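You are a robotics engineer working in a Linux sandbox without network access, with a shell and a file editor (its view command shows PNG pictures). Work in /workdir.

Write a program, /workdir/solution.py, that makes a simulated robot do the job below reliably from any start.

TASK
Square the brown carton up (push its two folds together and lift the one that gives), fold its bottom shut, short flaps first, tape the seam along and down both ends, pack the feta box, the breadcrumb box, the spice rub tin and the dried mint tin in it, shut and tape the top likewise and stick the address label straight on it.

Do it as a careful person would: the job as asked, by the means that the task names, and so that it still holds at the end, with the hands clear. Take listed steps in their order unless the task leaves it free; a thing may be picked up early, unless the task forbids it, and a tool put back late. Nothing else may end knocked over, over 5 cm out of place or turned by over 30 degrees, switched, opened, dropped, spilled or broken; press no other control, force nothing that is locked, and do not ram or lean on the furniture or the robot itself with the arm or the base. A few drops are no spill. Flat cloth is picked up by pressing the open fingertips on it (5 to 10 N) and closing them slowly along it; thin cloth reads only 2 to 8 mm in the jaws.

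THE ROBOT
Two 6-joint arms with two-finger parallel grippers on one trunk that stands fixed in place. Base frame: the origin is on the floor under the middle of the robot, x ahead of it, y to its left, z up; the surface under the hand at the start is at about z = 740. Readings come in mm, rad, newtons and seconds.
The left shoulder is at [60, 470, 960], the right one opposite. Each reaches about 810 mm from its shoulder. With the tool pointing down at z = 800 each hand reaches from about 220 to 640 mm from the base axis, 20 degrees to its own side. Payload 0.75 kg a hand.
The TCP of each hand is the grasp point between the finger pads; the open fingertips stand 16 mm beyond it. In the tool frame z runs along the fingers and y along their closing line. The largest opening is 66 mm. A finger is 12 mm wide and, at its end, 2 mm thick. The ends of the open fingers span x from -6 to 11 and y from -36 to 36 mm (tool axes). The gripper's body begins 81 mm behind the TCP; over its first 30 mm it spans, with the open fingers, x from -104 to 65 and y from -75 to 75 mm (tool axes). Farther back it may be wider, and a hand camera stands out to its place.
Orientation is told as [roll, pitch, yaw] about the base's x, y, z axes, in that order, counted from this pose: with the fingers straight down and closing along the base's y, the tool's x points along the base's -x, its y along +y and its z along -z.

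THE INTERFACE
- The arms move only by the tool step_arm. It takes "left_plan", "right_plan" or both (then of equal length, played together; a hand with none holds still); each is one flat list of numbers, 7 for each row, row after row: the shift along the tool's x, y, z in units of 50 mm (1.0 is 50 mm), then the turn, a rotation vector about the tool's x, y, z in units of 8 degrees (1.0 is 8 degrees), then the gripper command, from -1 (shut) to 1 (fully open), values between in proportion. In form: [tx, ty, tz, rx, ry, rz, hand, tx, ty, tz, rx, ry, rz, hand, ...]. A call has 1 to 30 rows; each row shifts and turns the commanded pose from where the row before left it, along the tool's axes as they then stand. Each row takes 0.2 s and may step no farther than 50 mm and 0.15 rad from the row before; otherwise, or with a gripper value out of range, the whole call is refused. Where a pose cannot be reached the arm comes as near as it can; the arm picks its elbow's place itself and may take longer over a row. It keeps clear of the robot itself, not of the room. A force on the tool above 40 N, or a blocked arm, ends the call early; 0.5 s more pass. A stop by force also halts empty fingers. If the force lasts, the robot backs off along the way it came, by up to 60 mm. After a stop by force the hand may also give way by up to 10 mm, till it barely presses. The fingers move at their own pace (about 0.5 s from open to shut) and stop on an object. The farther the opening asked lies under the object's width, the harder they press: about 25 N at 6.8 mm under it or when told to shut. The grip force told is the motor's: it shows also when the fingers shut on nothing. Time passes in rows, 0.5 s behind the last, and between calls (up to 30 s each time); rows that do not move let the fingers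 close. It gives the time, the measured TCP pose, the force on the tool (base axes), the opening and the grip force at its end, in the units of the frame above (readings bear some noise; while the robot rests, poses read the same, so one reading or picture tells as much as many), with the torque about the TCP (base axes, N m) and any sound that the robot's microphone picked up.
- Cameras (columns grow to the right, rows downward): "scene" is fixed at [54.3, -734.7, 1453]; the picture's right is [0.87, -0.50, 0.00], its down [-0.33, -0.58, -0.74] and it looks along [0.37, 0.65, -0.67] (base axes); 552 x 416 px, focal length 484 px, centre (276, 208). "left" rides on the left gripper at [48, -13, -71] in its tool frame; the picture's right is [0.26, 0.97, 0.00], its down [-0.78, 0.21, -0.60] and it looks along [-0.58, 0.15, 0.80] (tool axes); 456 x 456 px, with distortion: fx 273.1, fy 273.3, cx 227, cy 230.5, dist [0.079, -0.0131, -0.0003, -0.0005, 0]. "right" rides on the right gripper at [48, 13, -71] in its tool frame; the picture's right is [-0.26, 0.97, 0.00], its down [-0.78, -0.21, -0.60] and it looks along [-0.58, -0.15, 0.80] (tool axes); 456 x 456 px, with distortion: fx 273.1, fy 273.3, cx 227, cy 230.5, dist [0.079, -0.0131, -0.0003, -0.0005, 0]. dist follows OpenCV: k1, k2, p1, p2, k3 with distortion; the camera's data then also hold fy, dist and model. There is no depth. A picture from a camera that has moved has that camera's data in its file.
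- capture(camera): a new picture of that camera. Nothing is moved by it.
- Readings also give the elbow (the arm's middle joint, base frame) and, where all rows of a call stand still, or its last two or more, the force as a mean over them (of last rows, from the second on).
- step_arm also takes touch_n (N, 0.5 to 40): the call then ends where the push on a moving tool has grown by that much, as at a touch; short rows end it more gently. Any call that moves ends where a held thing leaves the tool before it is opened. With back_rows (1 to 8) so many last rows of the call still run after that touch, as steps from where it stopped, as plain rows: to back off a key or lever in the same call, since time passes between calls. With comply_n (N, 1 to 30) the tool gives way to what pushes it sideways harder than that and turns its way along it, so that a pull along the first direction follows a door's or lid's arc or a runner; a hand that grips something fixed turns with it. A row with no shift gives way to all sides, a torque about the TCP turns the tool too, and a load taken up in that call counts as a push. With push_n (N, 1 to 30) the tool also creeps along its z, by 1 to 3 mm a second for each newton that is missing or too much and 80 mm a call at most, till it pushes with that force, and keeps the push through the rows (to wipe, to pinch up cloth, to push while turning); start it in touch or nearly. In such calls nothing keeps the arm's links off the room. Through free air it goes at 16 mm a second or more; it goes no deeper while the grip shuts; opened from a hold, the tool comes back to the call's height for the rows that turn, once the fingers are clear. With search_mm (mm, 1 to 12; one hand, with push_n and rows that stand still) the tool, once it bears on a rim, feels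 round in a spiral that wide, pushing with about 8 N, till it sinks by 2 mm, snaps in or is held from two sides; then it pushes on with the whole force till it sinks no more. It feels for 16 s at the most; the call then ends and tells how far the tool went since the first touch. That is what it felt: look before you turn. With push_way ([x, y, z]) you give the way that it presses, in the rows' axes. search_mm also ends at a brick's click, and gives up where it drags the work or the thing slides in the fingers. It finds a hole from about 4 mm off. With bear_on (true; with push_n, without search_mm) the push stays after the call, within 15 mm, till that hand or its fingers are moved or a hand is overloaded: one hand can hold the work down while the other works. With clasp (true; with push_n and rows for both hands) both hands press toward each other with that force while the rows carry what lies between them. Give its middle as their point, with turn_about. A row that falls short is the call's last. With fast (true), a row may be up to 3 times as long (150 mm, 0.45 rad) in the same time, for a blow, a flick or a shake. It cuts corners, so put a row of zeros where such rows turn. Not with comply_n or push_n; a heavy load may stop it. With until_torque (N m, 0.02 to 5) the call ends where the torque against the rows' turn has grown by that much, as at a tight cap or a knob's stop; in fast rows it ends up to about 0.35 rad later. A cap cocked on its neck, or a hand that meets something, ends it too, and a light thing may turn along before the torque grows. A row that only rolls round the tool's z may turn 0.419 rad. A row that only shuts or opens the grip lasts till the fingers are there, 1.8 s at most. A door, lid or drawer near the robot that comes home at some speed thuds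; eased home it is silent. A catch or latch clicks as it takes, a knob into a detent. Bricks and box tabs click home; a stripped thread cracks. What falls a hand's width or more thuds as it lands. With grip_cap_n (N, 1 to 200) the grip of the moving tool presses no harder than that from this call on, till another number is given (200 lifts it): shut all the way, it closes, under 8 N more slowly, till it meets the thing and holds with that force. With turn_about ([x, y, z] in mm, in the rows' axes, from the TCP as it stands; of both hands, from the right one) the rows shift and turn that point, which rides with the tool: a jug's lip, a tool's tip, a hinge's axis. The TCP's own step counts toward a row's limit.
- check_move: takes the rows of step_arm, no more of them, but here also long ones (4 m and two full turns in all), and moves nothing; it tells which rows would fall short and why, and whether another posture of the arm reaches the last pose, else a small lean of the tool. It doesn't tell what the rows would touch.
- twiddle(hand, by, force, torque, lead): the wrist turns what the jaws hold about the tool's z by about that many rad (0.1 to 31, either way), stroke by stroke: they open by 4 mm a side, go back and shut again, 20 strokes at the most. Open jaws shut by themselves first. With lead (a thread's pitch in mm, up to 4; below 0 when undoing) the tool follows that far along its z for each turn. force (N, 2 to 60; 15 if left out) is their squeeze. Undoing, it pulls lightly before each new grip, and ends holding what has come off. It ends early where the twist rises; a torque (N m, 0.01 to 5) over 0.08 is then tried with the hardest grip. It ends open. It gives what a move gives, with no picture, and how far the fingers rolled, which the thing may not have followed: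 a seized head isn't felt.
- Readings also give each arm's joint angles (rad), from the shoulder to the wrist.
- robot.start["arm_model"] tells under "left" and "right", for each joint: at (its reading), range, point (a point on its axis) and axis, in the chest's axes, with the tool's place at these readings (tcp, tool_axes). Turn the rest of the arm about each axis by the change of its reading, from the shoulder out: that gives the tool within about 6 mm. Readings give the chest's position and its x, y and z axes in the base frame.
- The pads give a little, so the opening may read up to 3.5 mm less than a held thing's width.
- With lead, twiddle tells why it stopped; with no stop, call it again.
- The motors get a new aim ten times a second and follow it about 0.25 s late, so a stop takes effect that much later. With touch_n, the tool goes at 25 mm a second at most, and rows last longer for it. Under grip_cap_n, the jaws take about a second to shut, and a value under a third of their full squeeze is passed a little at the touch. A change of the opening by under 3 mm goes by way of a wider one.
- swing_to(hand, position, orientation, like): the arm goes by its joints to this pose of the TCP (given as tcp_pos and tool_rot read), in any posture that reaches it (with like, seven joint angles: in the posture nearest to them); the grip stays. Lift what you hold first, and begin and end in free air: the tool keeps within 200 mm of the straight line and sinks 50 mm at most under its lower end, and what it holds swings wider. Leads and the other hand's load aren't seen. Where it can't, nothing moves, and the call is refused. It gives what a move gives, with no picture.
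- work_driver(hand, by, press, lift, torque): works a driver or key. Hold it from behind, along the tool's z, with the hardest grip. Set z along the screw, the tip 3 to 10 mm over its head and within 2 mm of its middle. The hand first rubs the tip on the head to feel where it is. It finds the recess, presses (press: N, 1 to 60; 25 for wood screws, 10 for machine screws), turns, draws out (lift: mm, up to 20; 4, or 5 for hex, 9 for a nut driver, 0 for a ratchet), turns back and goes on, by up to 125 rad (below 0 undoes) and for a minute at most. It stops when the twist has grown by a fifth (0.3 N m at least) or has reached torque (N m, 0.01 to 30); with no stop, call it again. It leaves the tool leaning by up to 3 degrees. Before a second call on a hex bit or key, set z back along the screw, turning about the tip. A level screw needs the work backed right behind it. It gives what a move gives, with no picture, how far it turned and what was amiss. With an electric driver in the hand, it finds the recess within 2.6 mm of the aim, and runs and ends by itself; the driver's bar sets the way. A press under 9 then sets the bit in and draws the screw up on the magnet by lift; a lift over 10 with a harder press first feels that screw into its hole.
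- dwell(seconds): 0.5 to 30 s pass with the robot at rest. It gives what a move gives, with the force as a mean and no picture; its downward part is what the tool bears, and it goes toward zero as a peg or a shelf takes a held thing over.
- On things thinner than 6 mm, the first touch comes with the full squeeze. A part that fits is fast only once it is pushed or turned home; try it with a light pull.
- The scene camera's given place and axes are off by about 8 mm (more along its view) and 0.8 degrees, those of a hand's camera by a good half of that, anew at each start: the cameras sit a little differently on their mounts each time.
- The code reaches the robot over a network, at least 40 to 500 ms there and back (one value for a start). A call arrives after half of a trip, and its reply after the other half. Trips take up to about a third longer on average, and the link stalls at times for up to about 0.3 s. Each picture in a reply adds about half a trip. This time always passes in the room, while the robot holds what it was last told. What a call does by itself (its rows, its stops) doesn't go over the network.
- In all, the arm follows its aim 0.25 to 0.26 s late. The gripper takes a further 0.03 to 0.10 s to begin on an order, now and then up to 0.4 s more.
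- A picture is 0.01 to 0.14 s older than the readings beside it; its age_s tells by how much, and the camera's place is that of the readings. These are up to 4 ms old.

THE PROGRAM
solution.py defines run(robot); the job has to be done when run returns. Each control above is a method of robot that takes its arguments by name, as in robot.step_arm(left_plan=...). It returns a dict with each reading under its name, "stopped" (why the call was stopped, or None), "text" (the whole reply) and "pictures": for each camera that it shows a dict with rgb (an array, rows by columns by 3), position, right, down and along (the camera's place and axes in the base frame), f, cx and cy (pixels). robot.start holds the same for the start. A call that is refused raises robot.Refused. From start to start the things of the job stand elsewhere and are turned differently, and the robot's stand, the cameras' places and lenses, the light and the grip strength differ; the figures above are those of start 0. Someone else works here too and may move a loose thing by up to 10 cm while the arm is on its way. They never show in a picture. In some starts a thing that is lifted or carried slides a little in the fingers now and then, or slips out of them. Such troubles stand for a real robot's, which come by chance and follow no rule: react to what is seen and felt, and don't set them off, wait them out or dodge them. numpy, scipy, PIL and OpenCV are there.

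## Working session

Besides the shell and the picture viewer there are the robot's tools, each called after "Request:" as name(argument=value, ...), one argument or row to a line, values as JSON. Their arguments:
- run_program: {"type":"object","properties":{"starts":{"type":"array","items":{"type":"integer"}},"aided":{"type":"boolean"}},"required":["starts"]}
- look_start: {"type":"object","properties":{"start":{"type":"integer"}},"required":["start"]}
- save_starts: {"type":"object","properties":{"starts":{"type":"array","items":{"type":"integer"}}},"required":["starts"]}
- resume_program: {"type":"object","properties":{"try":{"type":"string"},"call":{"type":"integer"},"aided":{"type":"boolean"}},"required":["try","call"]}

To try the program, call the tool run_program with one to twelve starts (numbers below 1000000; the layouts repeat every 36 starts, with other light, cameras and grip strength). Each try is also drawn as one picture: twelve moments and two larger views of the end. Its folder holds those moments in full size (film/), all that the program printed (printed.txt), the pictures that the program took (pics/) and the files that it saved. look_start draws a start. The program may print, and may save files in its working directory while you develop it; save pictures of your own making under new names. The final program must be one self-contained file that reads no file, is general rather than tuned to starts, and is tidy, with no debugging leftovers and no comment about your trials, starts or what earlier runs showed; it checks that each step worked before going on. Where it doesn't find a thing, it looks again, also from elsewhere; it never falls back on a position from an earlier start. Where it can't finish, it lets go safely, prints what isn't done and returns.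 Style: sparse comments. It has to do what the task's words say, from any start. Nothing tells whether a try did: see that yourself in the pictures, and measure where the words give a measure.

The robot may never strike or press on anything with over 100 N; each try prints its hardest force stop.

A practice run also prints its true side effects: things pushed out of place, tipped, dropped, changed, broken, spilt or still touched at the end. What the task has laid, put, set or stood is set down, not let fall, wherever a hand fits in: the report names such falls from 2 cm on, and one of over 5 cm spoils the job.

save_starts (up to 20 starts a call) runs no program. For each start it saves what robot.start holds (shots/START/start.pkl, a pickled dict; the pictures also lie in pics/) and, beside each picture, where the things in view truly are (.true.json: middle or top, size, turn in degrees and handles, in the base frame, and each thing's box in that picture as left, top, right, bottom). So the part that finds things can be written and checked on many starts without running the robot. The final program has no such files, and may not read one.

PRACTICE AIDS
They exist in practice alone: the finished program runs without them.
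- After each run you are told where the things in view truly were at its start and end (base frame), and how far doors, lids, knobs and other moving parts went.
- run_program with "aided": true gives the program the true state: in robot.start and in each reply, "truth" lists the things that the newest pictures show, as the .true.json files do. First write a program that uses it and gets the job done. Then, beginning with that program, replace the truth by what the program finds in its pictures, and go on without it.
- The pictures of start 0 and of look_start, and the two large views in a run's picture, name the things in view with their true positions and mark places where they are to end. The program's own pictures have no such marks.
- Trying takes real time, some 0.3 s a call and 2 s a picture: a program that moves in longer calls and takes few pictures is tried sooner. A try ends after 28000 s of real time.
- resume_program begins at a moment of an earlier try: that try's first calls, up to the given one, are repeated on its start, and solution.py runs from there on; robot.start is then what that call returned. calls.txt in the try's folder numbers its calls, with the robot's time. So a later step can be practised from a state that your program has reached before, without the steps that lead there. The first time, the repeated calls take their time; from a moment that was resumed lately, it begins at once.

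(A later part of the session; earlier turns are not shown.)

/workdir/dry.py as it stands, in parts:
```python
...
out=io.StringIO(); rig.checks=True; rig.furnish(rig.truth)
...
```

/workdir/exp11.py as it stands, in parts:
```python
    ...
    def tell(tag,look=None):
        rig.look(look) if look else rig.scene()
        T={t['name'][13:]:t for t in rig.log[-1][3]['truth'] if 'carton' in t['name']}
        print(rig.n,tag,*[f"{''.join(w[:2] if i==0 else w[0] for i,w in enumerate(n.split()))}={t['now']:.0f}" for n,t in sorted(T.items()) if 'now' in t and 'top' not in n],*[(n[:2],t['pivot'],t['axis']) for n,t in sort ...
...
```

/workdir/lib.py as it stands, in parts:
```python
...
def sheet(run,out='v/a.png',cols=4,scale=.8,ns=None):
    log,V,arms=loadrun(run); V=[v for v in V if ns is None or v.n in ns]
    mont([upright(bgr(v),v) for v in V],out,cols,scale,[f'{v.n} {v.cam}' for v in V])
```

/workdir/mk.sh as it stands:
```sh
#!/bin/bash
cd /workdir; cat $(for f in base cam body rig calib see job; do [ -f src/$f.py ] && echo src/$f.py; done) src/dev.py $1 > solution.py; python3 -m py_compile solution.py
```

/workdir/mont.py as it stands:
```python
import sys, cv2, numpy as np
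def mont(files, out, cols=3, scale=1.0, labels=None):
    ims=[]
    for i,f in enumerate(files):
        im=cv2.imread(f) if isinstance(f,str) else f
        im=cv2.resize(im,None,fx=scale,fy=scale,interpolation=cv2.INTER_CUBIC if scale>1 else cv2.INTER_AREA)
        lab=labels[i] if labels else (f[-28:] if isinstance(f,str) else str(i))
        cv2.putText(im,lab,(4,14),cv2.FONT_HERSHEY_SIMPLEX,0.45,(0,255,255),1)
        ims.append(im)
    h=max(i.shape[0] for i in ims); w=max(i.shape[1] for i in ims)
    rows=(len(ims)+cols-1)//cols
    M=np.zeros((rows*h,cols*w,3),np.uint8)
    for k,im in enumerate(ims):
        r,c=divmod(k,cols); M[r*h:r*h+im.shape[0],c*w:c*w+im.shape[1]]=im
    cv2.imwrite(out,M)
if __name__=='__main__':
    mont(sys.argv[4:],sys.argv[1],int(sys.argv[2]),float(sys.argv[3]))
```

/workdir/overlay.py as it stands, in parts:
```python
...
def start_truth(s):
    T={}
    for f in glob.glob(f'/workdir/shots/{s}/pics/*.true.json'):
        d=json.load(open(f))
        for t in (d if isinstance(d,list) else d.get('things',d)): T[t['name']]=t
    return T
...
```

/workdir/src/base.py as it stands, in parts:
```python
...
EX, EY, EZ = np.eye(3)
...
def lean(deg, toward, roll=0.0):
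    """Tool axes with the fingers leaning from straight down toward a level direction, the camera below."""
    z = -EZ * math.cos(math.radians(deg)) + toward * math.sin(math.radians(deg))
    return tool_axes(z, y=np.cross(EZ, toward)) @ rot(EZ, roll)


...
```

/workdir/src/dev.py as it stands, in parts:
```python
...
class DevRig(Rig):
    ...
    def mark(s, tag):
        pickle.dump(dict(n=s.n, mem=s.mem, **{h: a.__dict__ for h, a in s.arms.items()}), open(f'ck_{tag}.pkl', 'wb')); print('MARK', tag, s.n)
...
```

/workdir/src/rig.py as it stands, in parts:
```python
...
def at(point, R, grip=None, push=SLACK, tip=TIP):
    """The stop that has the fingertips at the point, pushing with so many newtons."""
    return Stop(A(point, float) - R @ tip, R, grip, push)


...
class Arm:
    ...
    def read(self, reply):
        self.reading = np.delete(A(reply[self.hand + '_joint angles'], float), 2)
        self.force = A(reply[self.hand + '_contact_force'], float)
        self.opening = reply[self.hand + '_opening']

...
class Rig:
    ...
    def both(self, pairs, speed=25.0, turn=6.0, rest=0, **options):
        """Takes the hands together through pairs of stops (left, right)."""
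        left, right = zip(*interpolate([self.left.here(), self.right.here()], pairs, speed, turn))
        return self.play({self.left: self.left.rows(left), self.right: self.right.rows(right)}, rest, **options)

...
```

```bash
cd /workdir && cat exp10.py && echo ------- && cat exp11.py && echo ------ && cat dry.py lib.py
```

```text
RESUME='/workdir/runs/026_start25/ck_85.pkl'
def experiment(rig):
    L,Rr=rig.left,rig.right
    t=rig.mem['T']['brown carton']; u=rot(EZ,t['yaw'])@EX; v=np.cross(EZ,u); c=A([*t['centre'][:2],TABLE])
    def tell(tag):
        rig.look(Rr); T=rig.truth; w=T['brown carton back wall']; p=Rr.pose[0]+Rr.pose[1]@TIP
        print(rig.n,tag,w['pivot'],w['axis'],round(180-w['now'],1),'tip-RF',(p-w['pivot']).round(),'eL',(L.pose[0]-L.target[0]).round(0),'eR',(Rr.pose[0]-Rr.target[0]).round(0)); return w
    rig.truth.update(rig.mem['T'])
    to=heading(-70); MID=A([3.75,0,15.5])
    def left(p,a,**k): return at(p,lean(a,to,-90),tip=MID,**k)
    def d(a): a=math.radians(a); return u*math.cos(a)+EZ*math.sin(a)
    ll,lr,hr=35,25,9
    LF=c-119*u-EZ*1; RF=c+277*u+EZ*hr; H=c+115*u+EZ*3.7; RR=lean(lr,-u)
    def first(a,s=SLACK,ll=35,P=None):
        P=P or np.interp(a,[85,100,120,160],[20,16,9,5]); f=-d(a)*P+d(a+90)*2.3
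        return left(LF+s+EZ*3,ll,push=-u*(f@u)),at(H+s+161*d(a),lean(np.interp(a,[60,90,160],[25,15,5]),-u),push=f)
    s=A([-60,-100,0.]); print(Rr.force)
    rig.both([first(88,s,48,P=20)],4); tell('press'); print(Rr.force)
    for k in (4,8,14): rig.go(L,left(LF+s-u*k+EZ*3,48),speed=2); w=tell(k); print(Rr.force)
    if 180-w['now']<80 and not rig.checks: return
    rig.go(L,left(LF+s-u*25+EZ*15,48),left(LF+s-u*60+EZ*150,48),left(LF+s-u*170+EZ*260,48)); tell('alone')
    for b in (110,135,160):
        rig.go(Rr,*[first(a,s)[1] for a in np.linspace(b-22,b,7)],speed=12); tell(b)
    rig.scene()
    rig.go(Rr,*[first(a,s,P=3)[1] for a in range(156,119,-4)],speed=12); tell(120)
    def loose(a): p,R=first(a,s)[1][:2]; return Stop(p+d(a)*1,R)
    rig.go(Rr,*[loose(a) for a in range(116,95,-4)],speed=10); tell(96)
    rig.go(Rr,*[Stop(loose(96).p+u*k,loose(96).R) for k in (50,70)],speed=6); tell('off'); rig.go(Rr,Stop(Rr.target[0]+u*20+EZ*60,Rr.target[1])); rig.scene(); rig.angles(); rig.mem['T'].update(rig.truth); rig.mark('square')
-------
RESUME='/workdir/runs/027_start25/ck_square.pkl'
MID=A([3.75,0,15.5])
def experiment(rig):
    L,Rr=rig.left,rig.right
    def tell(tag,look=None):
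        rig.look(look) if look else rig.scene()
        T={t['name'][13:]:t for t in rig.log[-1][3]['truth'] if 'carton' in t['name']}
        print(rig.n,tag,*[f"{''.join(w[:2] if i==0 else w[0] for i,w in enumerate(n.split()))}={t['now']:.0f}" for n,t in sorted(T.items()) if 'now' in t and 'top' not in n],*[(n[:2],t['pivot'],t['axis']) for n,t in sorted(T.items()) if n in('back bottom flap',)],'e',(L.pose[0]-L.target[0]).round(0),(Rr.pose[0]-Rr.target[0]).round(0))
    rig.swing_to(Rr,Rr.goal)
    C=A([418,-238,823.5]); e=heading(-88)
    def clasp(C,e,roll,gap=0,F=0,grip=grip_for(62)):
        RR=rot(e,-roll)@lean(62+roll*28/90,-e); RL=lean(62,heading(-68),-roll*.7)
        return at(C-e*(118.5+gap),RL,-1,e*F,tip=MID),at(C+e*(118.5+gap),RR,grip,-e*F)
    l,r=clasp(C+EZ*130,e,0,30); rig.play({L:L.swing([L.solve(*l[:2])],grip=-1),Rr:Rr.swing([Rr.solve(*r[:2],PARKED)],grip=r.grip)})
    rig.both([clasp(C,e,0,15)],20); rig.both([clasp(C,e,0,0,2),clasp(C,e,0,0,10)],5); tell('clasped')
    D=A([420,-130,871.]); e2=heading(-60)
    rig.both([clasp(C+EZ*90,e,0,0,10)]+[clasp(C+EZ*90+(D-C)*[1,1,0]*r/90,heading(-88+28*r/90),r,0,10) for r in range(10,91,10)],15); tell('rolled')
    rig.both([clasp(D+EZ*10,e2,90,0,10)],12); rig.both([clasp(D-EZ*2,e2,90,0,10),clasp(D-EZ*2,e2,90,0,0),clasp(D,e2,90,20)],4); tell('stands'); rig.mem['D']=D; rig.mem['e']=e2; rig.mark('stands')
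    e=e2; top=D+EZ*46.5
    def short(a,r=62,off=4):
        a=math.radians(a); out=[]
        for s,arm in ((-1,L),(1,Rr)):
            i=-s*e; p=top+s*e*115+r*(EZ*math.cos(a)+i*math.sin(a))+off*(EZ*math.sin(a)-i*math.cos(a))
            out.append(at(p,lean(65-math.degrees(a)*.15,i,0),-1))
        return out
    rig.both([short(0,62,25)],20); rig.both([short(a) for a in range(0,91,10)],10); tell('short90'); rig.both([short(a,62,6) for a in range(80,9,-10)],10); tell('released'); rig.mark('short')
------
"""Kinematic dry run of a dev solution.py (from its RESUME checkpoint)."""
import pickle, os, sys, io, contextlib, numpy as np
GG={}; exec(compile(open('/workdir/solution.py').read(),'solution.py','exec'),GG); globals().update({k:v for k,v in GG.items() if not k.startswith('__')})
ck=GG['RESUME']; n=pickle.load(open(ck,'rb'))['n']; L=pickle.load(open(os.path.dirname(ck)+'/log.pkl','rb'))['log']
last=[e for e in L if e[0]<=n][-1][3]; last=dict(last)
for e in L:
    if e[0]<=n and 'left_tcp_pos' in e[3]: last.update(e[3])
pic=pickle.load(open('/workdir/shots/0/start.pkl','rb'))['pictures']
class Fake:
    start=last; rows=0
    def reply(s):
        o=dict(last); o['stopped']=None; o['truth']=list(rig.truth.values())
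        for h,a in rig.arms.items():
            q=a.goal-a.offset; o[h+'_joint angles']=np.insert(q,2,0).tolist(); p,R=chain(h,q)[:2]
            o[h+'_tcp_pos']=p.tolist(); o[h+'_tool_rot']=Rot.from_matrix(R@DOWN).as_euler('xyz').tolist(); o[h+'_opening']=33*(a.grip+1)
        return o
    def step_arm(s,**k): s.rows+=max(len(v)//7 for n,v in k.items() if n.endswith('plan'))+4; return s.reply()
    def swing_to(s,**k): return s.reply()
    def dwell(s,**k): return s.reply()
    def capture(s,camera): o=s.reply(); o['pictures']={camera:pic[camera]}; return o
os.chdir('/tmp'); robot=Fake(); rig=DevRig(robot,ck); rig.truth={**rig.mem.get('T',{}),**rig.truth}
out=io.StringIO(); rig.checks=True; rig.furnish(rig.truth)
try:
    with contextlib.redirect_stdout(out): GG['experiment'](rig)
    print('dry ok',rig.n,'calls',round(robot.rows*.2),'s')
except Exception:
    import traceback; traceback.print_exc(limit=-4,file=sys.stdout); sys.exit(1)
if '-v' in sys.argv: print(out.getvalue())
import os, pickle, sys
for f in ('base','cam','body','rig','calib','see','job'):
    if os.path.exists(f'/workdir/src/{f}.py'): exec(compile(open(f'/workdir/src/{f}.py').read(),f'/workdir/src/{f}.py','exec'))
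from mont import mont
np.set_printoptions(suppress=True, linewidth=170, precision=2)
import glob
def rundir(run): return sorted(glob.glob(f'/workdir/runs/{run}*'))[0]
def mkarm(d):
    a=Arm.__new__(Arm); a.stand=np.zeros(3); a.__dict__.update(d); return a
def loadrun(run):
    L=pickle.load(open(rundir(run)+'/log.pkl','rb')); V=[]; last=L['log'][-1][4]
    arms={h:mkarm(last[h]) for h in SIDE}
    for e in L['views']:
        v=View.__new__(View); v.__dict__.update(e['view']); v.n=e['n']; v.cam=e['cam']; v.truth={t['name']:t for t in e['truth'] or []}; v.arms={h:mkarm(e['arms'][h]) for h in SIDE}
        for h in SIDE: v.arms[h].offset=arms[h].offset; v.arms[h].stand=arms[h].stand
        if v.cam!='scene': v.arm=arms[v.cam]; v.p,v.R=v.arm.camera(v.shot)
        V.append(v)
    return L['log'],V,arms
def bgr(v): return cv2.cvtColor(v.rgb,cv2.COLOR_RGB2BGR)
def draw(im,v,P,col=(0,255,0),closed=True,k=1):
    P=A(P,float); Q=np.vstack([np.linspace(a,b,8) for a,b in zip(P,np.roll(P,-1,0))][:None if closed else -1])
    if (((Q-v.p)@v.R[:,2])<10).any(): return
    cv2.polylines(im,[(((v.project(Q)+.5)*k-.5)*16).astype(np.int32)],False,col,1,cv2.LINE_AA,4)
def outline(t):
    s=A(t['size']); c=A(t['centre'])
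    if 'tin' in t['name']: a=np.linspace(0,2*np.pi,24); P=np.column_stack([np.cos(a)*s[0]/2,np.sin(a)*s[0]/2,np.full(24,s[2]/2)])
    else: P=A([[-1,-1,1],[1,-1,1],[1,1,1],[-1,1,1]])*s/2
    return P@rot(EZ,t['yaw']).T+c
def flat_outline(T):
    t=T['brown carton']; return A([[-115,-131,10],[275,-131,10],[275,131,10],[-115,131,10]])@rot(EZ,t['yaw']).T+t['centre']
def upright(im,v): return im if v.cam=='scene' else cv2.rotate(im,cv2.ROTATE_180)
def sheet(run,out='v/a.png',cols=4,scale=.8,ns=None):
    log,V,arms=loadrun(run); V=[v for v in V if ns is None or v.n in ns]
    mont([upright(bgr(v),v) for v in V],out,cols,scale,[f'{v.n} {v.cam}' for v in V])
```

```bash
cd /workdir && cat src/calib.py && cat exp6.py && cat overlay.py
```

```text
ERROR_SPREAD = np.r_[np.radians([1.2, 0.4, 0.5, 2.5, 1.5, 3.0]), [4.0] * 3, np.radians([0.45] * 3), [1.0, 1.0, 2.0]]


def finger_mask(view):
    """255 where the open fingers leave the picture free."""
    dark = (cv2.blur(view.rgb, (3, 3)).max(2) < 75).astype(np.uint8)
    dark[:150] = 0
    dark = cv2.morphologyEx(dark, cv2.MORPH_OPEN, np.ones((9, 9)))
    _, parts = cv2.connectedComponents(dark)
    border = np.unique(np.r_[parts[:, 0], parts[:, -1], parts[-1]])
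    return np.where(np.isin(parts, border[border > 0]), 0, 255).astype(np.uint8)


TOPS = {'blue': 784.0, 'yellow': 788.0, 'red': 786.0, 'green': 790.0, 'white': 815.0}


def colours(view):
    hue, sat, val = cv2.split(cv2.cvtColor(cv2.blur(view.rgb, (2, 2)), cv2.COLOR_RGB2HSV).astype(int))
    lit = val > 50
    return {'white': (sat < 45) & (val > 170),
            'blue': lit & (hue > 98) & (hue < 125) & (sat > 80),
            'yellow': lit & (hue >= 20) & (hue < 32) & (sat > 150),
            'red': lit & ((hue < 6) | (hue > 172)) & (sat > 110),
            'green': lit & (hue > 45) & (hue < 85) & (sat > 70)}


def level_features(view):
    """SIFT features of the picture as laid onto the level of the goods."""
    scale, level, corner = 0.9, 775.0, A([220.0, -700.0])
    grid = np.stack(np.meshgrid(np.arange(620), np.arange(1330)), -1) * scale + corner
    P = np.dstack([grid, np.full(grid.shape[:2], level)])
    uv = view.project(P).astype(np.float32)
    flat = cv2.remap(cv2.cvtColor(view.rgb, cv2.COLOR_RGB2GRAY), uv, None, cv2.INTER_CUBIC)
    free = cv2.remap(finger_mask(view), uv, None, cv2.INTER_NEAREST)
    free[((P - view.p) @ view.R[:, 2] < 50) | (np.linalg.norm(P - view.p, axis=2) > 620)] = 0
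    keys, codes = cv2.SIFT_create(1500, contrastThreshold=0.015).detectAndCompute(flat, cv2.erode(free, np.ones((17, 17))))
    if len(keys) < 10:
        return None
    xy = A([k.pt for k in keys]) * scale + corner
    rays = (np.column_stack([xy, np.full(len(xy), level)]) - view.p) @ view.R
    at = np.clip(view.project(np.column_stack([xy, np.full(len(xy), level)])).astype(int), 0, view.w - 1)
    height = np.full(len(xy), np.nan)
    for name, mask in colours(view).items():
        if name in TOPS:
            height[cv2.blur(mask.astype(np.float32), (15, 15))[at[:, 1], at[:, 0]] > 0.35] = TOPS[name]
    return dict(xy=xy, height=height, seen=rays[:, :2] / rays[:, 2:], codes=codes, angle=A([k.angle for k in keys]))


def feature_tracks(features):
    parent = {}

    def root(a):
        while parent.setdefault(a, a) != a:
            a = parent[a]
        return a

    matcher = cv2.BFMatcher()
    for i, a in enumerate(features):
        for j, b in enumerate(features[:i]):
            if a is None or b is None:
                continue
            pairs = A([(m.queryIdx, m.trainIdx) for m, n in matcher.knnMatch(a['codes'], b['codes'], 2)
                       if m.distance < 0.75 * n.distance], int).reshape(-1, 2)
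            near = np.linalg.norm(a['xy'][pairs[:, 0]] - b['xy'][pairs[:, 1]], axis=1) < 120
            upright = np.abs((a['angle'][pairs[:, 0]] - b['angle'][pairs[:, 1]] + 180) % 360 - 180) < 25
            pairs = pairs[near & upright]
            if len(pairs) < 12:
                continue
            _, good = cv2.findEssentialMat(a['seen'][pairs[:, 0]], b['seen'][pairs[:, 1]], np.eye(3), cv2.RANSAC, 0.99, 0.004)
            if good is not None and good.sum() >= 10:
                for m, n in pairs[good.ravel() > 0]:
                    parent[root((i, m))] = root((j, n))
    groups = {}
    for key in list(parent):
        groups.setdefault(root(key), []).append(key)
    return [g for g in groups.values() if len({i for i, _ in g}) == len(g) > 1]


def camera_jacobian(view):
    """How the camera's place and turn change with the arm's 15 errors."""
    _, R, P, axes = chain(view.arm.hand, view.shot[0] + view.arm.offset)
    J = np.zeros((6, 15))
    J[:3, :6], J[3:, :6] = np.cross(axes, view.p - view.arm.stand - P).T, axes.T
    J[:3, 6:9] = J[3:, 9:12] = R
    J[:3, 12:] = np.eye(3)
    return J


def adjust(arms, views, features):
    """Fits joint offsets and camera mounts to the features; returns the errors' covariance."""
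    tracks = feature_tracks(features)
    if len(tracks) < 30:
        return np.diag(np.tile(ERROR_SPREAD, 2) ** 2)
    cam = A([i for g in tracks for i, _ in g])
    point = A([k for k, g in enumerate(tracks) for _ in g])
    seen = A([features[i]['seen'][m] for g in tracks for i, m in g])
    X = A([[*np.mean([features[i]['xy'][m] for i, m in g], 0), 770.0] for g in tracks])
    height = A([np.median([features[i]['height'][m] for i, m in g]) for g in tracks])
    prior = np.tile(ERROR_SPREAD, 2) ** -2.0
    for scale in (30, 20, 10, 6, 4, 3, 2, 1.5, 1, 1, 0.7, 0.7, 0.6, 0.6):
        JV = np.zeros((len(views), 6, 30))
        for k, view in enumerate(views):
            first = 15 * arms.index(view.arm)
            JV[k, :, first:first + 15] = camera_jacobian(view)
        R, w = A([v.R for v in views])[cam], X[point] - A([v.p for v in views])[cam]
        Y = np.einsum('nij,ni->nj', R, w)
        Y[:, 2] = np.maximum(Y[:, 2], 30)
        miss = (Y[:, :2] / Y[:, 2:] - seen) * 273
        JX = np.zeros((len(cam), 2, 3))
        JX[:, 0, 0] = JX[:, 1, 1] = 1 / Y[:, 2]
        JX[:, :, 2] = -Y[:, :2] / Y[:, 2:] ** 2
        weight = 2 / np.sqrt(1 + (miss ** 2).sum(1) / scale ** 2)
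        JX = 273 * weight[:, None, None] * JX @ R.transpose(0, 2, 1)
        JE = np.concatenate([-JX, np.cross(JX, w[:, None])], 2) @ JV[cam]
        miss *= weight[:, None]
        V, W, g = np.tile(np.eye(3) * 1e-4, (len(X), 1, 1)), np.zeros((len(X), 30, 3)), np.zeros((len(X), 3))
        np.add.at(V, point, JX.transpose(0, 2, 1) @ JX)
        np.add.at(W, point, JE.transpose(0, 2, 1) @ JX)
        np.add.at(g, point, np.einsum('nij,ni->nj', JX, miss))
        if scale < 3:
            above = np.nan_to_num(X[:, 2] - height, nan=1e3)
            firm = 1.5 / (1 + (above / (3 * scale)) ** 2) ** 2
            V[:, 2, 2] += firm
            g[:, 2] += firm * above
        Vi = np.linalg.inv(V)
        errors = np.concatenate([np.r_[a.offset, a.mount, a.stand] for a in arms])
        H = np.einsum('nia,nib->ab', JE, JE) - np.einsum('nak,nbk->ab', W @ Vi, W) + np.diag(prior)
        step = -np.linalg.solve(H, np.einsum('nia,ni->a', JE, miss) - np.einsum('nak,nk->a', W @ Vi, g) + prior * errors)
        X -= np.einsum('nij,nj->ni', Vi, g + np.einsum('nak,a->nk', W, step))
        for arm, e in zip(arms, (errors + step).reshape(2, 15)):
            arm.goal = arm.goal + e[:6] - arm.offset
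            arm.offset, arm.mount, arm.stand = e[:6], e[6:12], e[12:]
        for view in views:
            view.p, view.R = view.arm.camera(view.shot)
    return np.linalg.inv(H)


SURVEY = {'left': [[36, 42, 50, 27, 95, 50], [19, 11, 94, 38, 62, 94], [43, 15, 95, 27, 37, 122],
                   [30, -31, 143, 61, 26, 66], [13, 35, 68, 44, 108, -9], [75, 0, 112, -40, 88, -19]],
          'right': [[27, 37, 57, 52, 84, 67], [39, 17, 79, 23, 47, 136], [62, 50, 33, 2, 63, 136],
                    [58, 23, 90, 44, 25, 50], [58, 38, 48, -25, 73, -81], [72, 45, 46, -34, 111, -21]]}
PARKED = np.radians([15, -8, 92, 0, 96, 15])


def calibrate(rig):
    """The hands look at the table from many postures; that tells where they truly are."""
    views = []
    rig.swing_to(rig.right, PARKED)
    rig.swing_to(rig.left, np.radians(SURVEY['left'][0]))
    for arm in (rig.left, rig.right):
        for k, posture in enumerate(SURVEY[arm.hand]):
            plans = {arm: arm.swing([np.radians(posture)], speed=42)}
            if k == 0 and arm is rig.right:
                plans[rig.left] = rig.left.swing([PARKED], speed=42)
                plans[arm] = arm.wait(4) + plans[arm]
            rig.play(plans, rest=1)
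            views.append(rig.look(arm))
    spread = adjust([rig.left, rig.right], views, [level_features(v) for v in views])
    rig.spread = spread
    return views
RESUME='/workdir/runs/015_start25/ck_gun.pkl'
ROLLER=A([141,-47.5,0]); G=(rot(EY,35.5)@np.diag([-1.,1,-1])).T; GRIP=-G@A([-49,15.5,25])
def gunpose(P,t,g):
    g=math.radians(g); gx=-EZ*math.cos(g)+t*math.sin(g); gz=np.cross(EZ,t); Rg=np.column_stack([gx,np.cross(gz,gx),gz])
    return A(P,float)+Rg@(GRIP-ROLLER),Rg@G
def experiment(rig):
    L,Rr=rig.left,rig.right
    t=rig.mem['T']['red tape gun']; Rg=rot(EZ,t['yaw']); p=A(t['centre'])+Rg@GRIP; R=Rg@G
    def tell(tag,arm=Rr):
        rig.look(arm); T={t['name']:t for t in rig.log[-1][3]['truth']}; g=T.get('red tape gun'); p,R=Rr.pose
        print(rig.n,tag,g and ((R.T@(A(g['centre'])-p)).round(),(R.T@(A(g['handles'][0])-p)).round(),g['tilt']),'e',(p-Rr.target[0]).round(0),np.degrees(rotvec(R@Rr.target[1].T)).round(1),'F',Rr.force.round(0),Rr.opening,rig.reply['right_gripper_force'],T.get('brown carton',{}).get('centre'),[n for n in T if 'tape' in n and 'gun' not in n])
    t=rot(EZ,150)@EX; P=A([520,-300,752.5+12]); print(G,GRIP)
    rig.play({L:L.swing([L.solve(*gaze('left',[440,50,900],[440,-128,760],[.1,-1,0]),PARKED)])})
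    t=-EX; P=A([480,-128,750+12.])
    for g in (-30,-55):
        rig.go(Rr,gunpose(P+EZ*30,t,g),speed=15,turn=4); rig.settle(Rr); print(np.degrees(Rr.goal))
        rig.go(Rr,gunpose(P-EZ*8,t,g),speed=4,rest=6); tell(g,L)
        rig.go(Rr,gunpose(P-EZ*8+t*(80 if g>-40 else 40),t,g),speed=4); tell(g,L); rig.go(Rr,gunpose(P+EZ*25+t*(90 if g>-40 else 45),t,g),speed=6); tell(g,L)
from lib import *
import json
def start_truth(s):
    T={}
    for f in glob.glob(f'/workdir/shots/{s}/pics/*.true.json'):
        d=json.load(open(f))
        for t in (d if isinstance(d,list) else d.get('things',d)): T[t['name']]=t
    return T
if __name__=='__main__':
    im=np.full((620,1200,3),255,np.uint8)
    def px(P): P=A(P); return np.column_stack([420-P[:,1],800-P[:,0]]).astype(np.int32)
    for x in range(200,801,100): cv2.line(im,(0,800-x),(1200,800-x),(225,225,225)); cv2.putText(im,str(x),(2,798-x),0,.4,(0,0,0))
    for y in range(-700,401,100): cv2.line(im,(420-y,0),(420-y,620),(225,225,225)); cv2.putText(im,str(y),(420-y,612),0,.4,(0,0,0))
    for s in range(36):
        T=start_truth(s); row=[s]
        for n,c in (('goods board',(0,160,0)),('label feeder',(0,0,0))):
            if n in T: o=outline(T[n]); cv2.polylines(im,[px(o)],True,c,1,cv2.LINE_AA); row+=[n[0],o[o[:,1].argmin(),:2].round().tolist()]
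        if 'red tape gun' in T:
            t=T['red tape gun']; G=A([[-153,-16,0],[-20,-16,0],[0,50,0],[35,63,0],[80,40,0],[153,-47,0],[141,-60,0],[-20,-26,0]])@rot(EZ,t['yaw']).T+t['centre']; cv2.polylines(im,[px(G)],True,(0,0,255),1,cv2.LINE_AA); row+=['gun',t['centre'][:2],t['yaw']]
        if 'brown carton' in T:
            o=flat_outline(T); cv2.polylines(im,[px(o[[0,3]])],False,(255,120,0),1,cv2.LINE_AA); cv2.polylines(im,[px(o[[1,2]])],False,(255,0,255),1,cv2.LINE_AA); row+=['LF',o[[0,3]].mean(0)[:2].round().tolist(),T['brown carton']['yaw']+90]
        print(*row)
    cv2.imwrite('v/a.png',im)
```

```bash
cd /workdir && python3 - <<'E'
s=open('exp11.py').read()
i=s.index("    e=e2; top=")
s=s[:i]+'''    e=e2; top=D+EZ*46.5
    def short(a,r=None,off=4):
        r=r or np.interp(a,[0,90,135],[60,52,42]); k=np.interp(a,[0,90,135],[42,32,22]); a=math.radians(a); out=[]
        for s,arm in ((-1,L),(1,Rr)):
            i=-s*e; p=top+s*e*115+r*(EZ*math.cos(a)+i*math.sin(a))+off*(EZ*math.sin(a)-i*math.cos(a))
            out.append(at(p,lean(k,i,0),-1))
        return out
    rig.both([short(0,62,45),short(0,62,20)],20); rig.both([short(a) for a in range(0,91,10)],10); tell('short90',Rr); rig.mark('s90')
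    rig.both([short(a) for a in range(100,136,5)],10); tell('short135',Rr)
    rig.both([short(a,None,6) for a in range(125,39,-10)],6); tell('released',Rr); tell('sc'); rig.mark('short')
'''
open('exp11.py','w').write(s)
E
./mk.sh exp11.py && python3 dry.py
```

```text
dry ok 83 calls 33 sCHK 67 n=14 l:sing=13@13
CHK 68 n=7 l:sing=12@0
CHK 69 n=5 l:sing=14@2
CHK 71 n=24 l:sing=11@2
CHK 73 n=3
CHK 74 n=11 r:lim=12@10
CHK 76 n=19 l:sing=11@6 r:lim=13@0
CHK 77 n=14
CHK 79 n=8
CHK 81 n=18
```

Request:
resume_program(
  try="027_start25",
  call=65,
  aided=true,
)

```text
start 25: the program ran to its end; ended at 150 s after 18 calls; force stops 2, the hardest at 44 N; side effects: none; picture: runs/028_start25/film.png
truly, at the start (base frame, mm): brown carton middle [460.0, -163.0, 742.0], turned -90.0 degrees; feta box middle [443.0, 239.0, 766.0], turned -92.0 degrees; brown carton inside top [415.0, -163.0, 823.0], turned -90.0 degrees; breadcrumb box middle [347.0, 243.0, 768.0], turned -92.0 degrees; spice rub tin middle [439.0, 129.0, 767.0], turned 178.0 degrees; dried mint tin middle [343.0, 133.0, 769.0], turned 178.0 degrees; address label middle [581.0, 60.0, 815.0], turned -90.0 degrees; goods board middle [393.0, 193.0, 744.0], turned 178.0 degrees; brown carton left bottom flap middle [372.0, -128.0, 748.0], turned to 0.0 degrees (shut 90.0, open 0.0); brown carton front bottom flap middle [368.0, -163.0, 742.0], turned to 0.0 degrees (shut 90.0, open 0.0); brown carton left wall middle [459.0, -128.0, 748.0], turned to 2.0 degrees (shut 90.0, open 0.0); label feeder middle [607.0, 60.0, 777.0], turned -90.0 degrees; brown carton back bottom flap middle [369.0, -323.0, 751.0], turned to 0.0 degrees (shut 90.0, open 0.0); brown carton right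 bottom flap middle [373.0, -358.0, 745.0], turned to -0.0 degrees (shut 90.0, open 0.0); brown carton back wall middle [460.0, -323.0, 751.0], turned to 178.0 degrees (shut 90.0, open 0.0); brown carton left top flap middle [547.0, -127.0, 748.0], turned to 0.0 degrees (shut 90.0, open 0.0)
truly, at the end (base frame, mm): brown carton middle [353.0, -171.0, 871.0], turned -62.0 degrees; brown carton left bottom flap middle [386.0, -59.0, 940.0], turned to 57.9 degrees (shut 90.0, open 0.0); brown carton right bottom flap middle [461.0, -201.0, 930.0], turned to 72.5 degrees (shut 90.0, open 0.0); brown carton left wall middle [369.0, -29.0, 871.0], turned to 90.6 degrees (shut 90.0, open 0.0); brown carton right wall middle [479.0, -235.0, 871.0], turned to 90.6 degrees (shut 90.0, open 0.0); brown carton front bottom flap middle [352.0, -171.0, 963.0], turned to -0.1 degrees (shut 90.0, open 0.0); brown carton back bottom flap middle [496.0, -92.0, 963.0], turned to 0.0 degrees (shut 90.0, open 0.0); brown carton back wall middle [496.0, -92.0, 871.0], turned to 89.4 degrees (shut 90.0, open 0.0); brown carton left top flap middle [369.0, -29.0, 784.0], turned to 0.0 degrees (shut 90.0, open 0.0); brown carton right top flap middle [479.0, -235.0, 784.0], turned to -0.0 degrees (shut 90.0, open 0.0); brown carton front top flap middle [353.0, -171.0, 780.0], turned to 0.5 degrees (shut 90.0, open 0.0); carton leaflet middle [762.0, -260.0, 873.0], turned -90.0 degrees; goods board middle [393.0, 193.0, 744.0], turned 178.0 degrees; red tape gun middle [442.0, -570.0, 769.0], turned 0.0 degrees
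truly, parts that move: brown carton left bottom flap turns from 90 (shut) to 0 (open) degrees: 0 at the start, 0 to 105.8 on the way, 57.9 at the end; brown carton front bottom flap turns from 90 (shut) to 0 (open) degrees: 0 at the start, -0.1 to 0.2 on the way, -0.1 at the end; brown carton left wall turns from 90 (shut) to 0 (open) degrees: 2 at the start, 2 to 135 on the way, 90.6 at the end; brown carton back bottom flap turns from 90 (shut) to 0 (open) degrees: 0 at the start, 0 to 0 on the way, 0 at the end; brown carton right bottom flap turns from 90 (shut) to 0 (open) degrees: -0 at the start, -0 to 136 on the way, 72.5 at the end; brown carton back wall turns from 90 (shut) to 0 (open) degrees: 178 at the start, 45 to 178 on the way, 89.4 at the end; brown carton left top flap turns from 90 (shut) to 0 (open) degrees: 0 at the start, 0 to 0 on the way, 0 at the end; brown carton right wall turns from 90 (shut) to 0 (open) degrees: 86.4 at the start, 86.4 to 135 on the way, 90.6 at the end
70 clasped babf=0 baw=91 frbf=0 lebf=0 lew=89 ribf=-0 riw=89 ('ba', [369.0, -241.0, 906.0], [0.03, -1.0, 0.0]) e [ -1.   3. -10.] [ 2. -3.  1.]
72 rolled babf=0 baw=88 frbf=0 lebf=0 lew=92 ribf=-0 riw=92 ('ba', [496.0, -91.0, 959.0], [0.46, -0.89, 0.0]) e [ 3.  1. -7.] [ 2. -4. -3.]
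75 stands babf=0 baw=89 frbf=0 lebf=0 lew=91 ribf=-0 riw=91 ('ba', [495.0, -90.0, 922.0], [0.47, -0.88, 0.0]) e [ 1. -1. -6.] [-1.  1.  0.]
MARK stands 75
78 short90 babf=0 baw=89 frbf=0 lebf=95 lew=91 ribf=92 riw=91 ('ba', [495.0, -92.0, 922.0], [0.46, -0.89, 0.0]) e [-0.  1. -1.] [ 1. -0.  4.]
MARK s90 78
80 short135 babf=0 baw=89 frbf=0 lebf=106 lew=91 ribf=136 riw=91 ('ba', [494.0, -90.0, 923.0], [0.47, -0.88, 0.01]) e [ 2. -8. 22.] [-2.  5.  3.]
82 released babf=0 baw=89 frbf=-0 lebf=58 lew=91 ribf=72 riw=91 ('ba', [496.0, -92.0, 922.0], [0.47, -0.88, 0.0]) e [ 1.  0. -8.] [-1.  1.  1.]
83 sc babf=0 baw=89 frbf=-0 lebf=58 lew=91 ribf=72 riw=91 ('ba', [496.0, -92.0, 922.0], [0.47, -0.88, 0.0]) e [ 1.  0. -8.] [-1.  1.  1.]
MARK short 83
```

View /workdir/runs/028_start25/film.png

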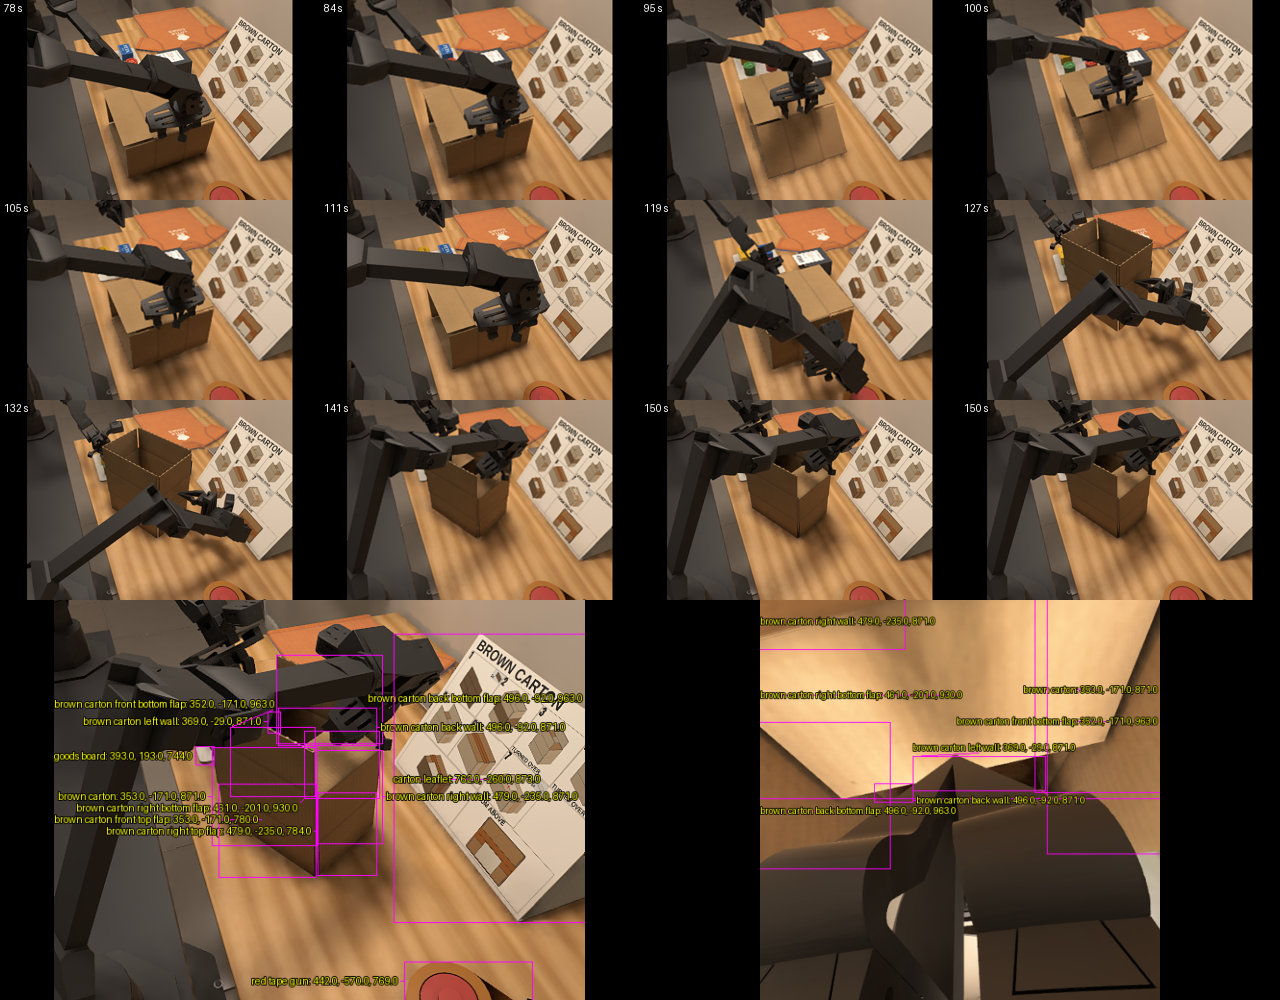

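```bash
cd /workdir && cat runs/028*/calls.txt | tail -20; python3 -c "
from lib import *
sheet('028',cols=3,scale=.85)"
```

```text
64 111.1 s step_arm
65 111.4 s capture
66 112.7 s swing_to
67 116.3 s step_arm
68 118.8 s step_arm
69 120.6 s step_arm
70 120.9 s capture
71 126.9 s step_arm
72 127.2 s capture
73 128.8 s step_arm
74 131.9 s step_arm
75 132.3 s capture
76 137.1 s step_arm
77 140.8 s step_arm
78 141.1 s capture
79 143.7 s step_arm
80 144.1 s capture
81 148.7 s step_arm
82 149.0 s capture
83 149.6 s capture
```

View /workdir/v/a.png

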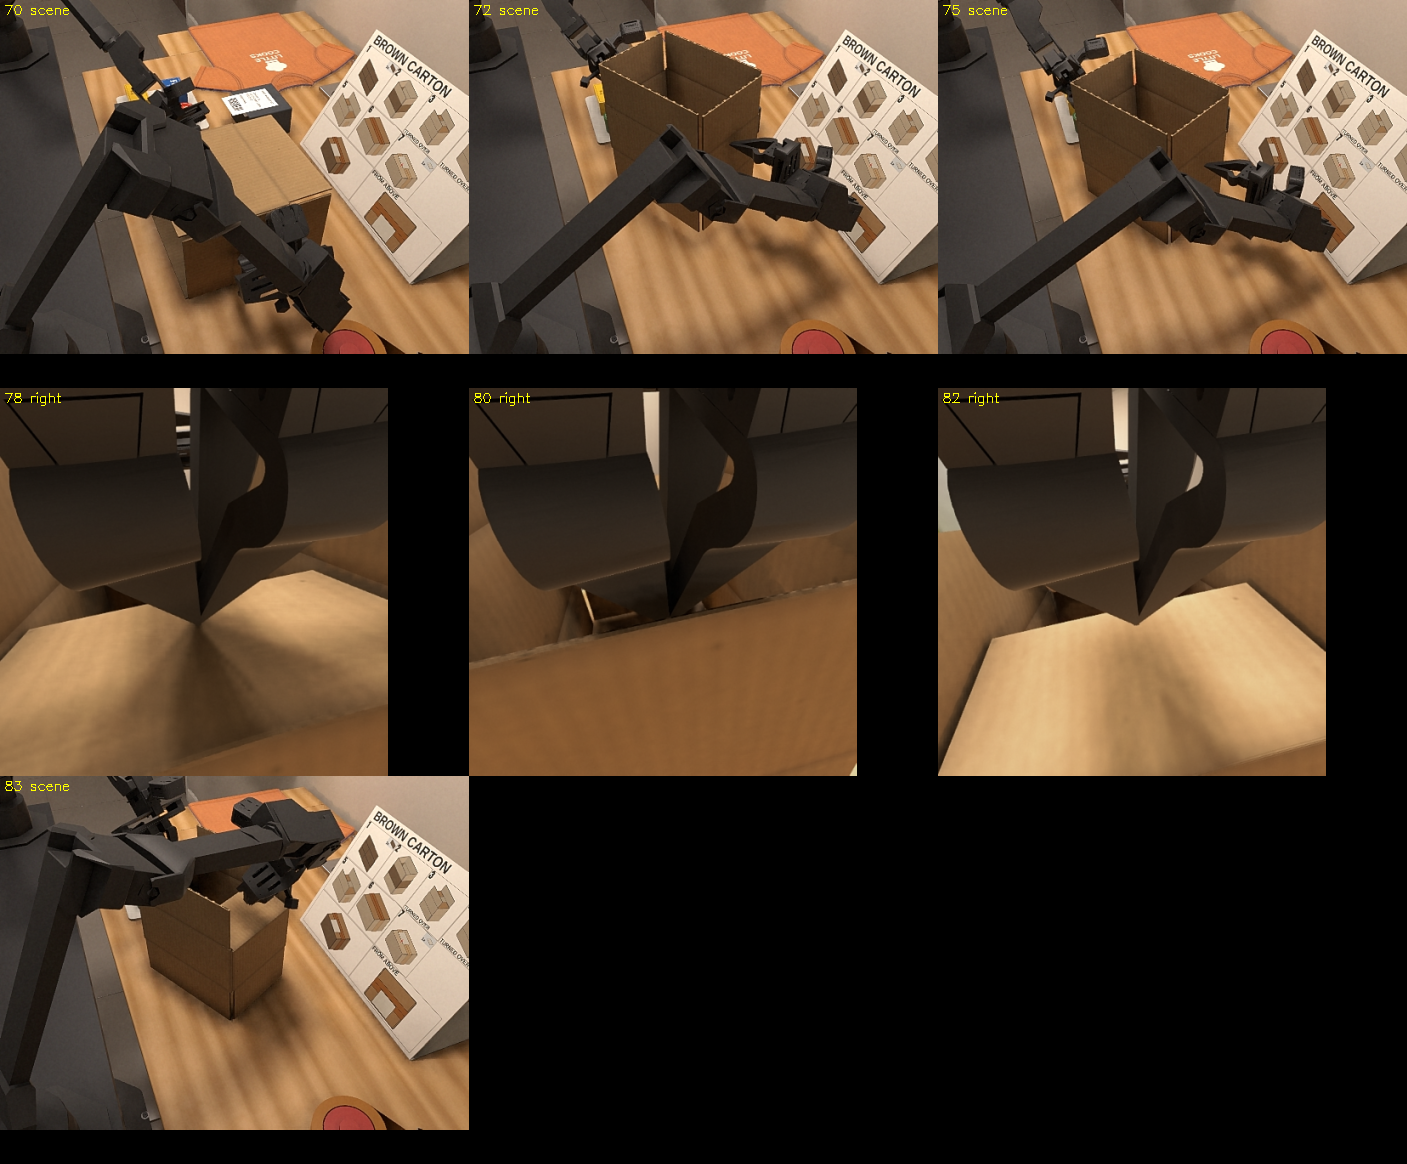

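```bash
cd /workdir
cat exp5.py; cat feas.py; python3 -c "
from overlay import *
print(start_truth(25)['red tape gun'])"
```

```text
RESUME='/workdir/runs/011_start25/ck_110.pkl'
def experiment(rig):
    L,Rr=rig.left,rig.right
    t=rig.mem['T']['brown carton']; u=rot(EZ,t['yaw'])@EX; c=A([*t['centre'][:2],TABLE])
    u0=u
    def tell(tag):
        rig.look(Rr); T=rig.truth; w=T['brown carton right wall']
        print(rig.n,tag,'tilt',T['brown carton']['tilt'],T['brown carton']['centre'],w['now'],'eL',(L.pose[0]-L.target[0]).round(0),'eR',(Rr.pose[0]-Rr.target[0]).round(0))
    H=c+118*u+EZ*2
    def d(a): a=math.radians(a); return u*math.cos(a)+EZ*math.sin(a)
    def both(a,pre=4):
        r=min(a,70+max(0,a-110)*.5); b=a-r
        return at(H+(232-pre)*d(180-b),lean(25+min(b,50)*.5,u)),at(H+(158-pre)*d(r),lean(30,-u))
    cur=[110]
    def to(a,pre=4):
        S=[both(x,pre) for x in np.linspace(cur[0],a,2+int(abs(a-cur[0])/2))[1:]]; cur[0]=a
        rig.play({L:[r for s in S for r in L.line([s[0]],1e3,1e3)],Rr:[r for s in S for r in Rr.line([s[1]],1e3,1e3)]}); tell(a)
    to(128)
    for a in (90,70): to(a,0)
    p,R=Rr.target
    for k in (20,50,90):
        rig.go(Rr,(p+u*k-EZ*k*.3,R),speed=8); tell(k)
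    rig.scene(); T=rig.truth; t=T['brown carton']; a=T['brown carton right wall']['now']
    u=rot(EZ,t['yaw'])@EX; v=np.cross(EZ,u); c=A([*t['centre'][:2],TABLE])
    p,R=L.target; RL=lean(45,unit(v*.75+u*.66)); pin=c-25*u-121*v+EZ*3.5
    rig.go(L,(p-u*15+EZ*10,R),(p-u*25+EZ*120,R,-1),at(pin-v*50+EZ*120,RL),at(pin-v*25+EZ*30,RL),at(pin+EZ*6,RL)); rig.settle(L); rig.go(L,at(pin-EZ*6,RL),speed=4); rig.show('pin',L)
    H=c+160*d(a)-v*50.5+EZ*3.5; RR=lean(25,v)
    def arc(f,r=62,off=0): f=math.radians(f); return at(H+r*(-v*math.cos(f)-EZ*math.sin(f))+off*(-v*math.sin(f)+EZ*math.cos(f)),RR)
    p,R=Rr.target; rig.go(Rr,(p+EZ*130,R,-1)); rig.play({Rr:Rr.swing([Rr.solve(*arc(0,62,60),PARKED)])}); rig.go(Rr,arc(0,62,8)); rig.mark('flap')
    def ftell(tag): rig.look(Rr); T=rig.truth; print(rig.n,tag,T['brown carton back bottom flap']['now'],T['brown carton right wall']['now'],T['brown carton']['centre'],Rr.force.round(0))
    for f in (30,60,90):
        rig.go(Rr,*[arc(x,62,3) for x in np.linspace(0,f,10)],speed=10); ftell(f)
        rig.go(Rr,*[arc(x,62,3) for x in np.linspace(f,-10,10)],speed=12); ftell('back')
    rig.go(Rr,*[arc(x,62,3) for x in np.linspace(0,90,10)],speed=10); rig.scene(); rig.call('dwell',seconds=30); ftell('held')
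    rig.go(Rr,*[arc(x,62,3) for x in np.linspace(f,-10,10)],speed=12); ftell('back')
from lib import *
ROLLER=A([141,-47.5,0]); GRIP=A([-45,-16.5,0])
def gunpose(P,t,g,G):
    g=math.radians(g); gx=-EZ*math.cos(g)+t*math.sin(g); gz=np.cross(EZ,t); Rg=np.column_stack([gx,np.cross(gz,gx),gz])
    return P+Rg@(GRIP-ROLLER),Rg@G
def grip(kind,gam):
    z=A([math.sin(math.radians(gam)),0,-math.cos(math.radians(gam))]); return tool_axes(z,y=EY if kind=='A' else -EY)
path=[(-127,-55,-20),(-127,12,-25),(-60,12,-30),(0,12,-30),(60,12,-30),(115,12,-40),(127,0,-60),(127,-55,-60),(127,-55,-35)]
for kind,gam in (('A',0),('A',36),('B',0),('B',30),('B',57)):
  G=grip(kind,gam)
  for xc in (400,460):
    out=[]
    for head in range(90,300,15):
      t=rot(EZ,head)@EX; best=None
      for br in (0,1):
        sl=9; wx=1e9; s5=9
        for top in (925,849):
          c=A([xc,-200,top]); q=None
          for a,b in zip(path,path[1:]):
            for s,h,g in np.linspace(a,b,5):
              p,R=gunpose(c+t*s+EZ*h,t,g,G); qs=postures('right',p,R)
              if not qs: sl=-9; continue
              n=qs[br] if q is None else min(qs,key=lambda x:np.abs(x-q).sum())
              if q is not None and np.abs(n-q).max()>.6: sl=min(sl,-5)
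              q=n; sl=min(sl,slack(q)); wx=min(wx,(p-200*R[:,2])[0]); s5=min(s5,abs(q[4]))
        if best is None or sl>best[0]: best=(sl,br,wx,s5)
      out.append(f'{head}:{math.degrees(best[0]):.0f}/{best[1]}/x{best[2]:.0f}/s{math.degrees(best[3]):.0f}' if best[0]>0 else '')
    print(kind,gam,xc,*[o for o in out if o])Traceback (most recent call last):
  File "<string>", line 3, in <module>
    print(start_truth(25)['red tape gun'])
          ~~~~~~~~~~~~~~~^^^^^^^^^^^^^^^^
KeyError: 'red tape gun'
```

```bash
cd /workdir && ls runs | tr '\n' ' '; python3 -c "
from lib import *
sheet('018',cols=3,scale=1)"
```

```text
003_start15 004_start16 004_start9 005_start1 006_start1 007_start1 008_start22 008_start25 009_start25 010_start25 011_start25 012_start25 013_start25 014_start25 015_start25 016_start25 017_start25 018_start25 019_start25 020_start25 021_start25 022_start25 023_start25 024_start25 025_start25 026_start25 027_start25 028_start25 
```

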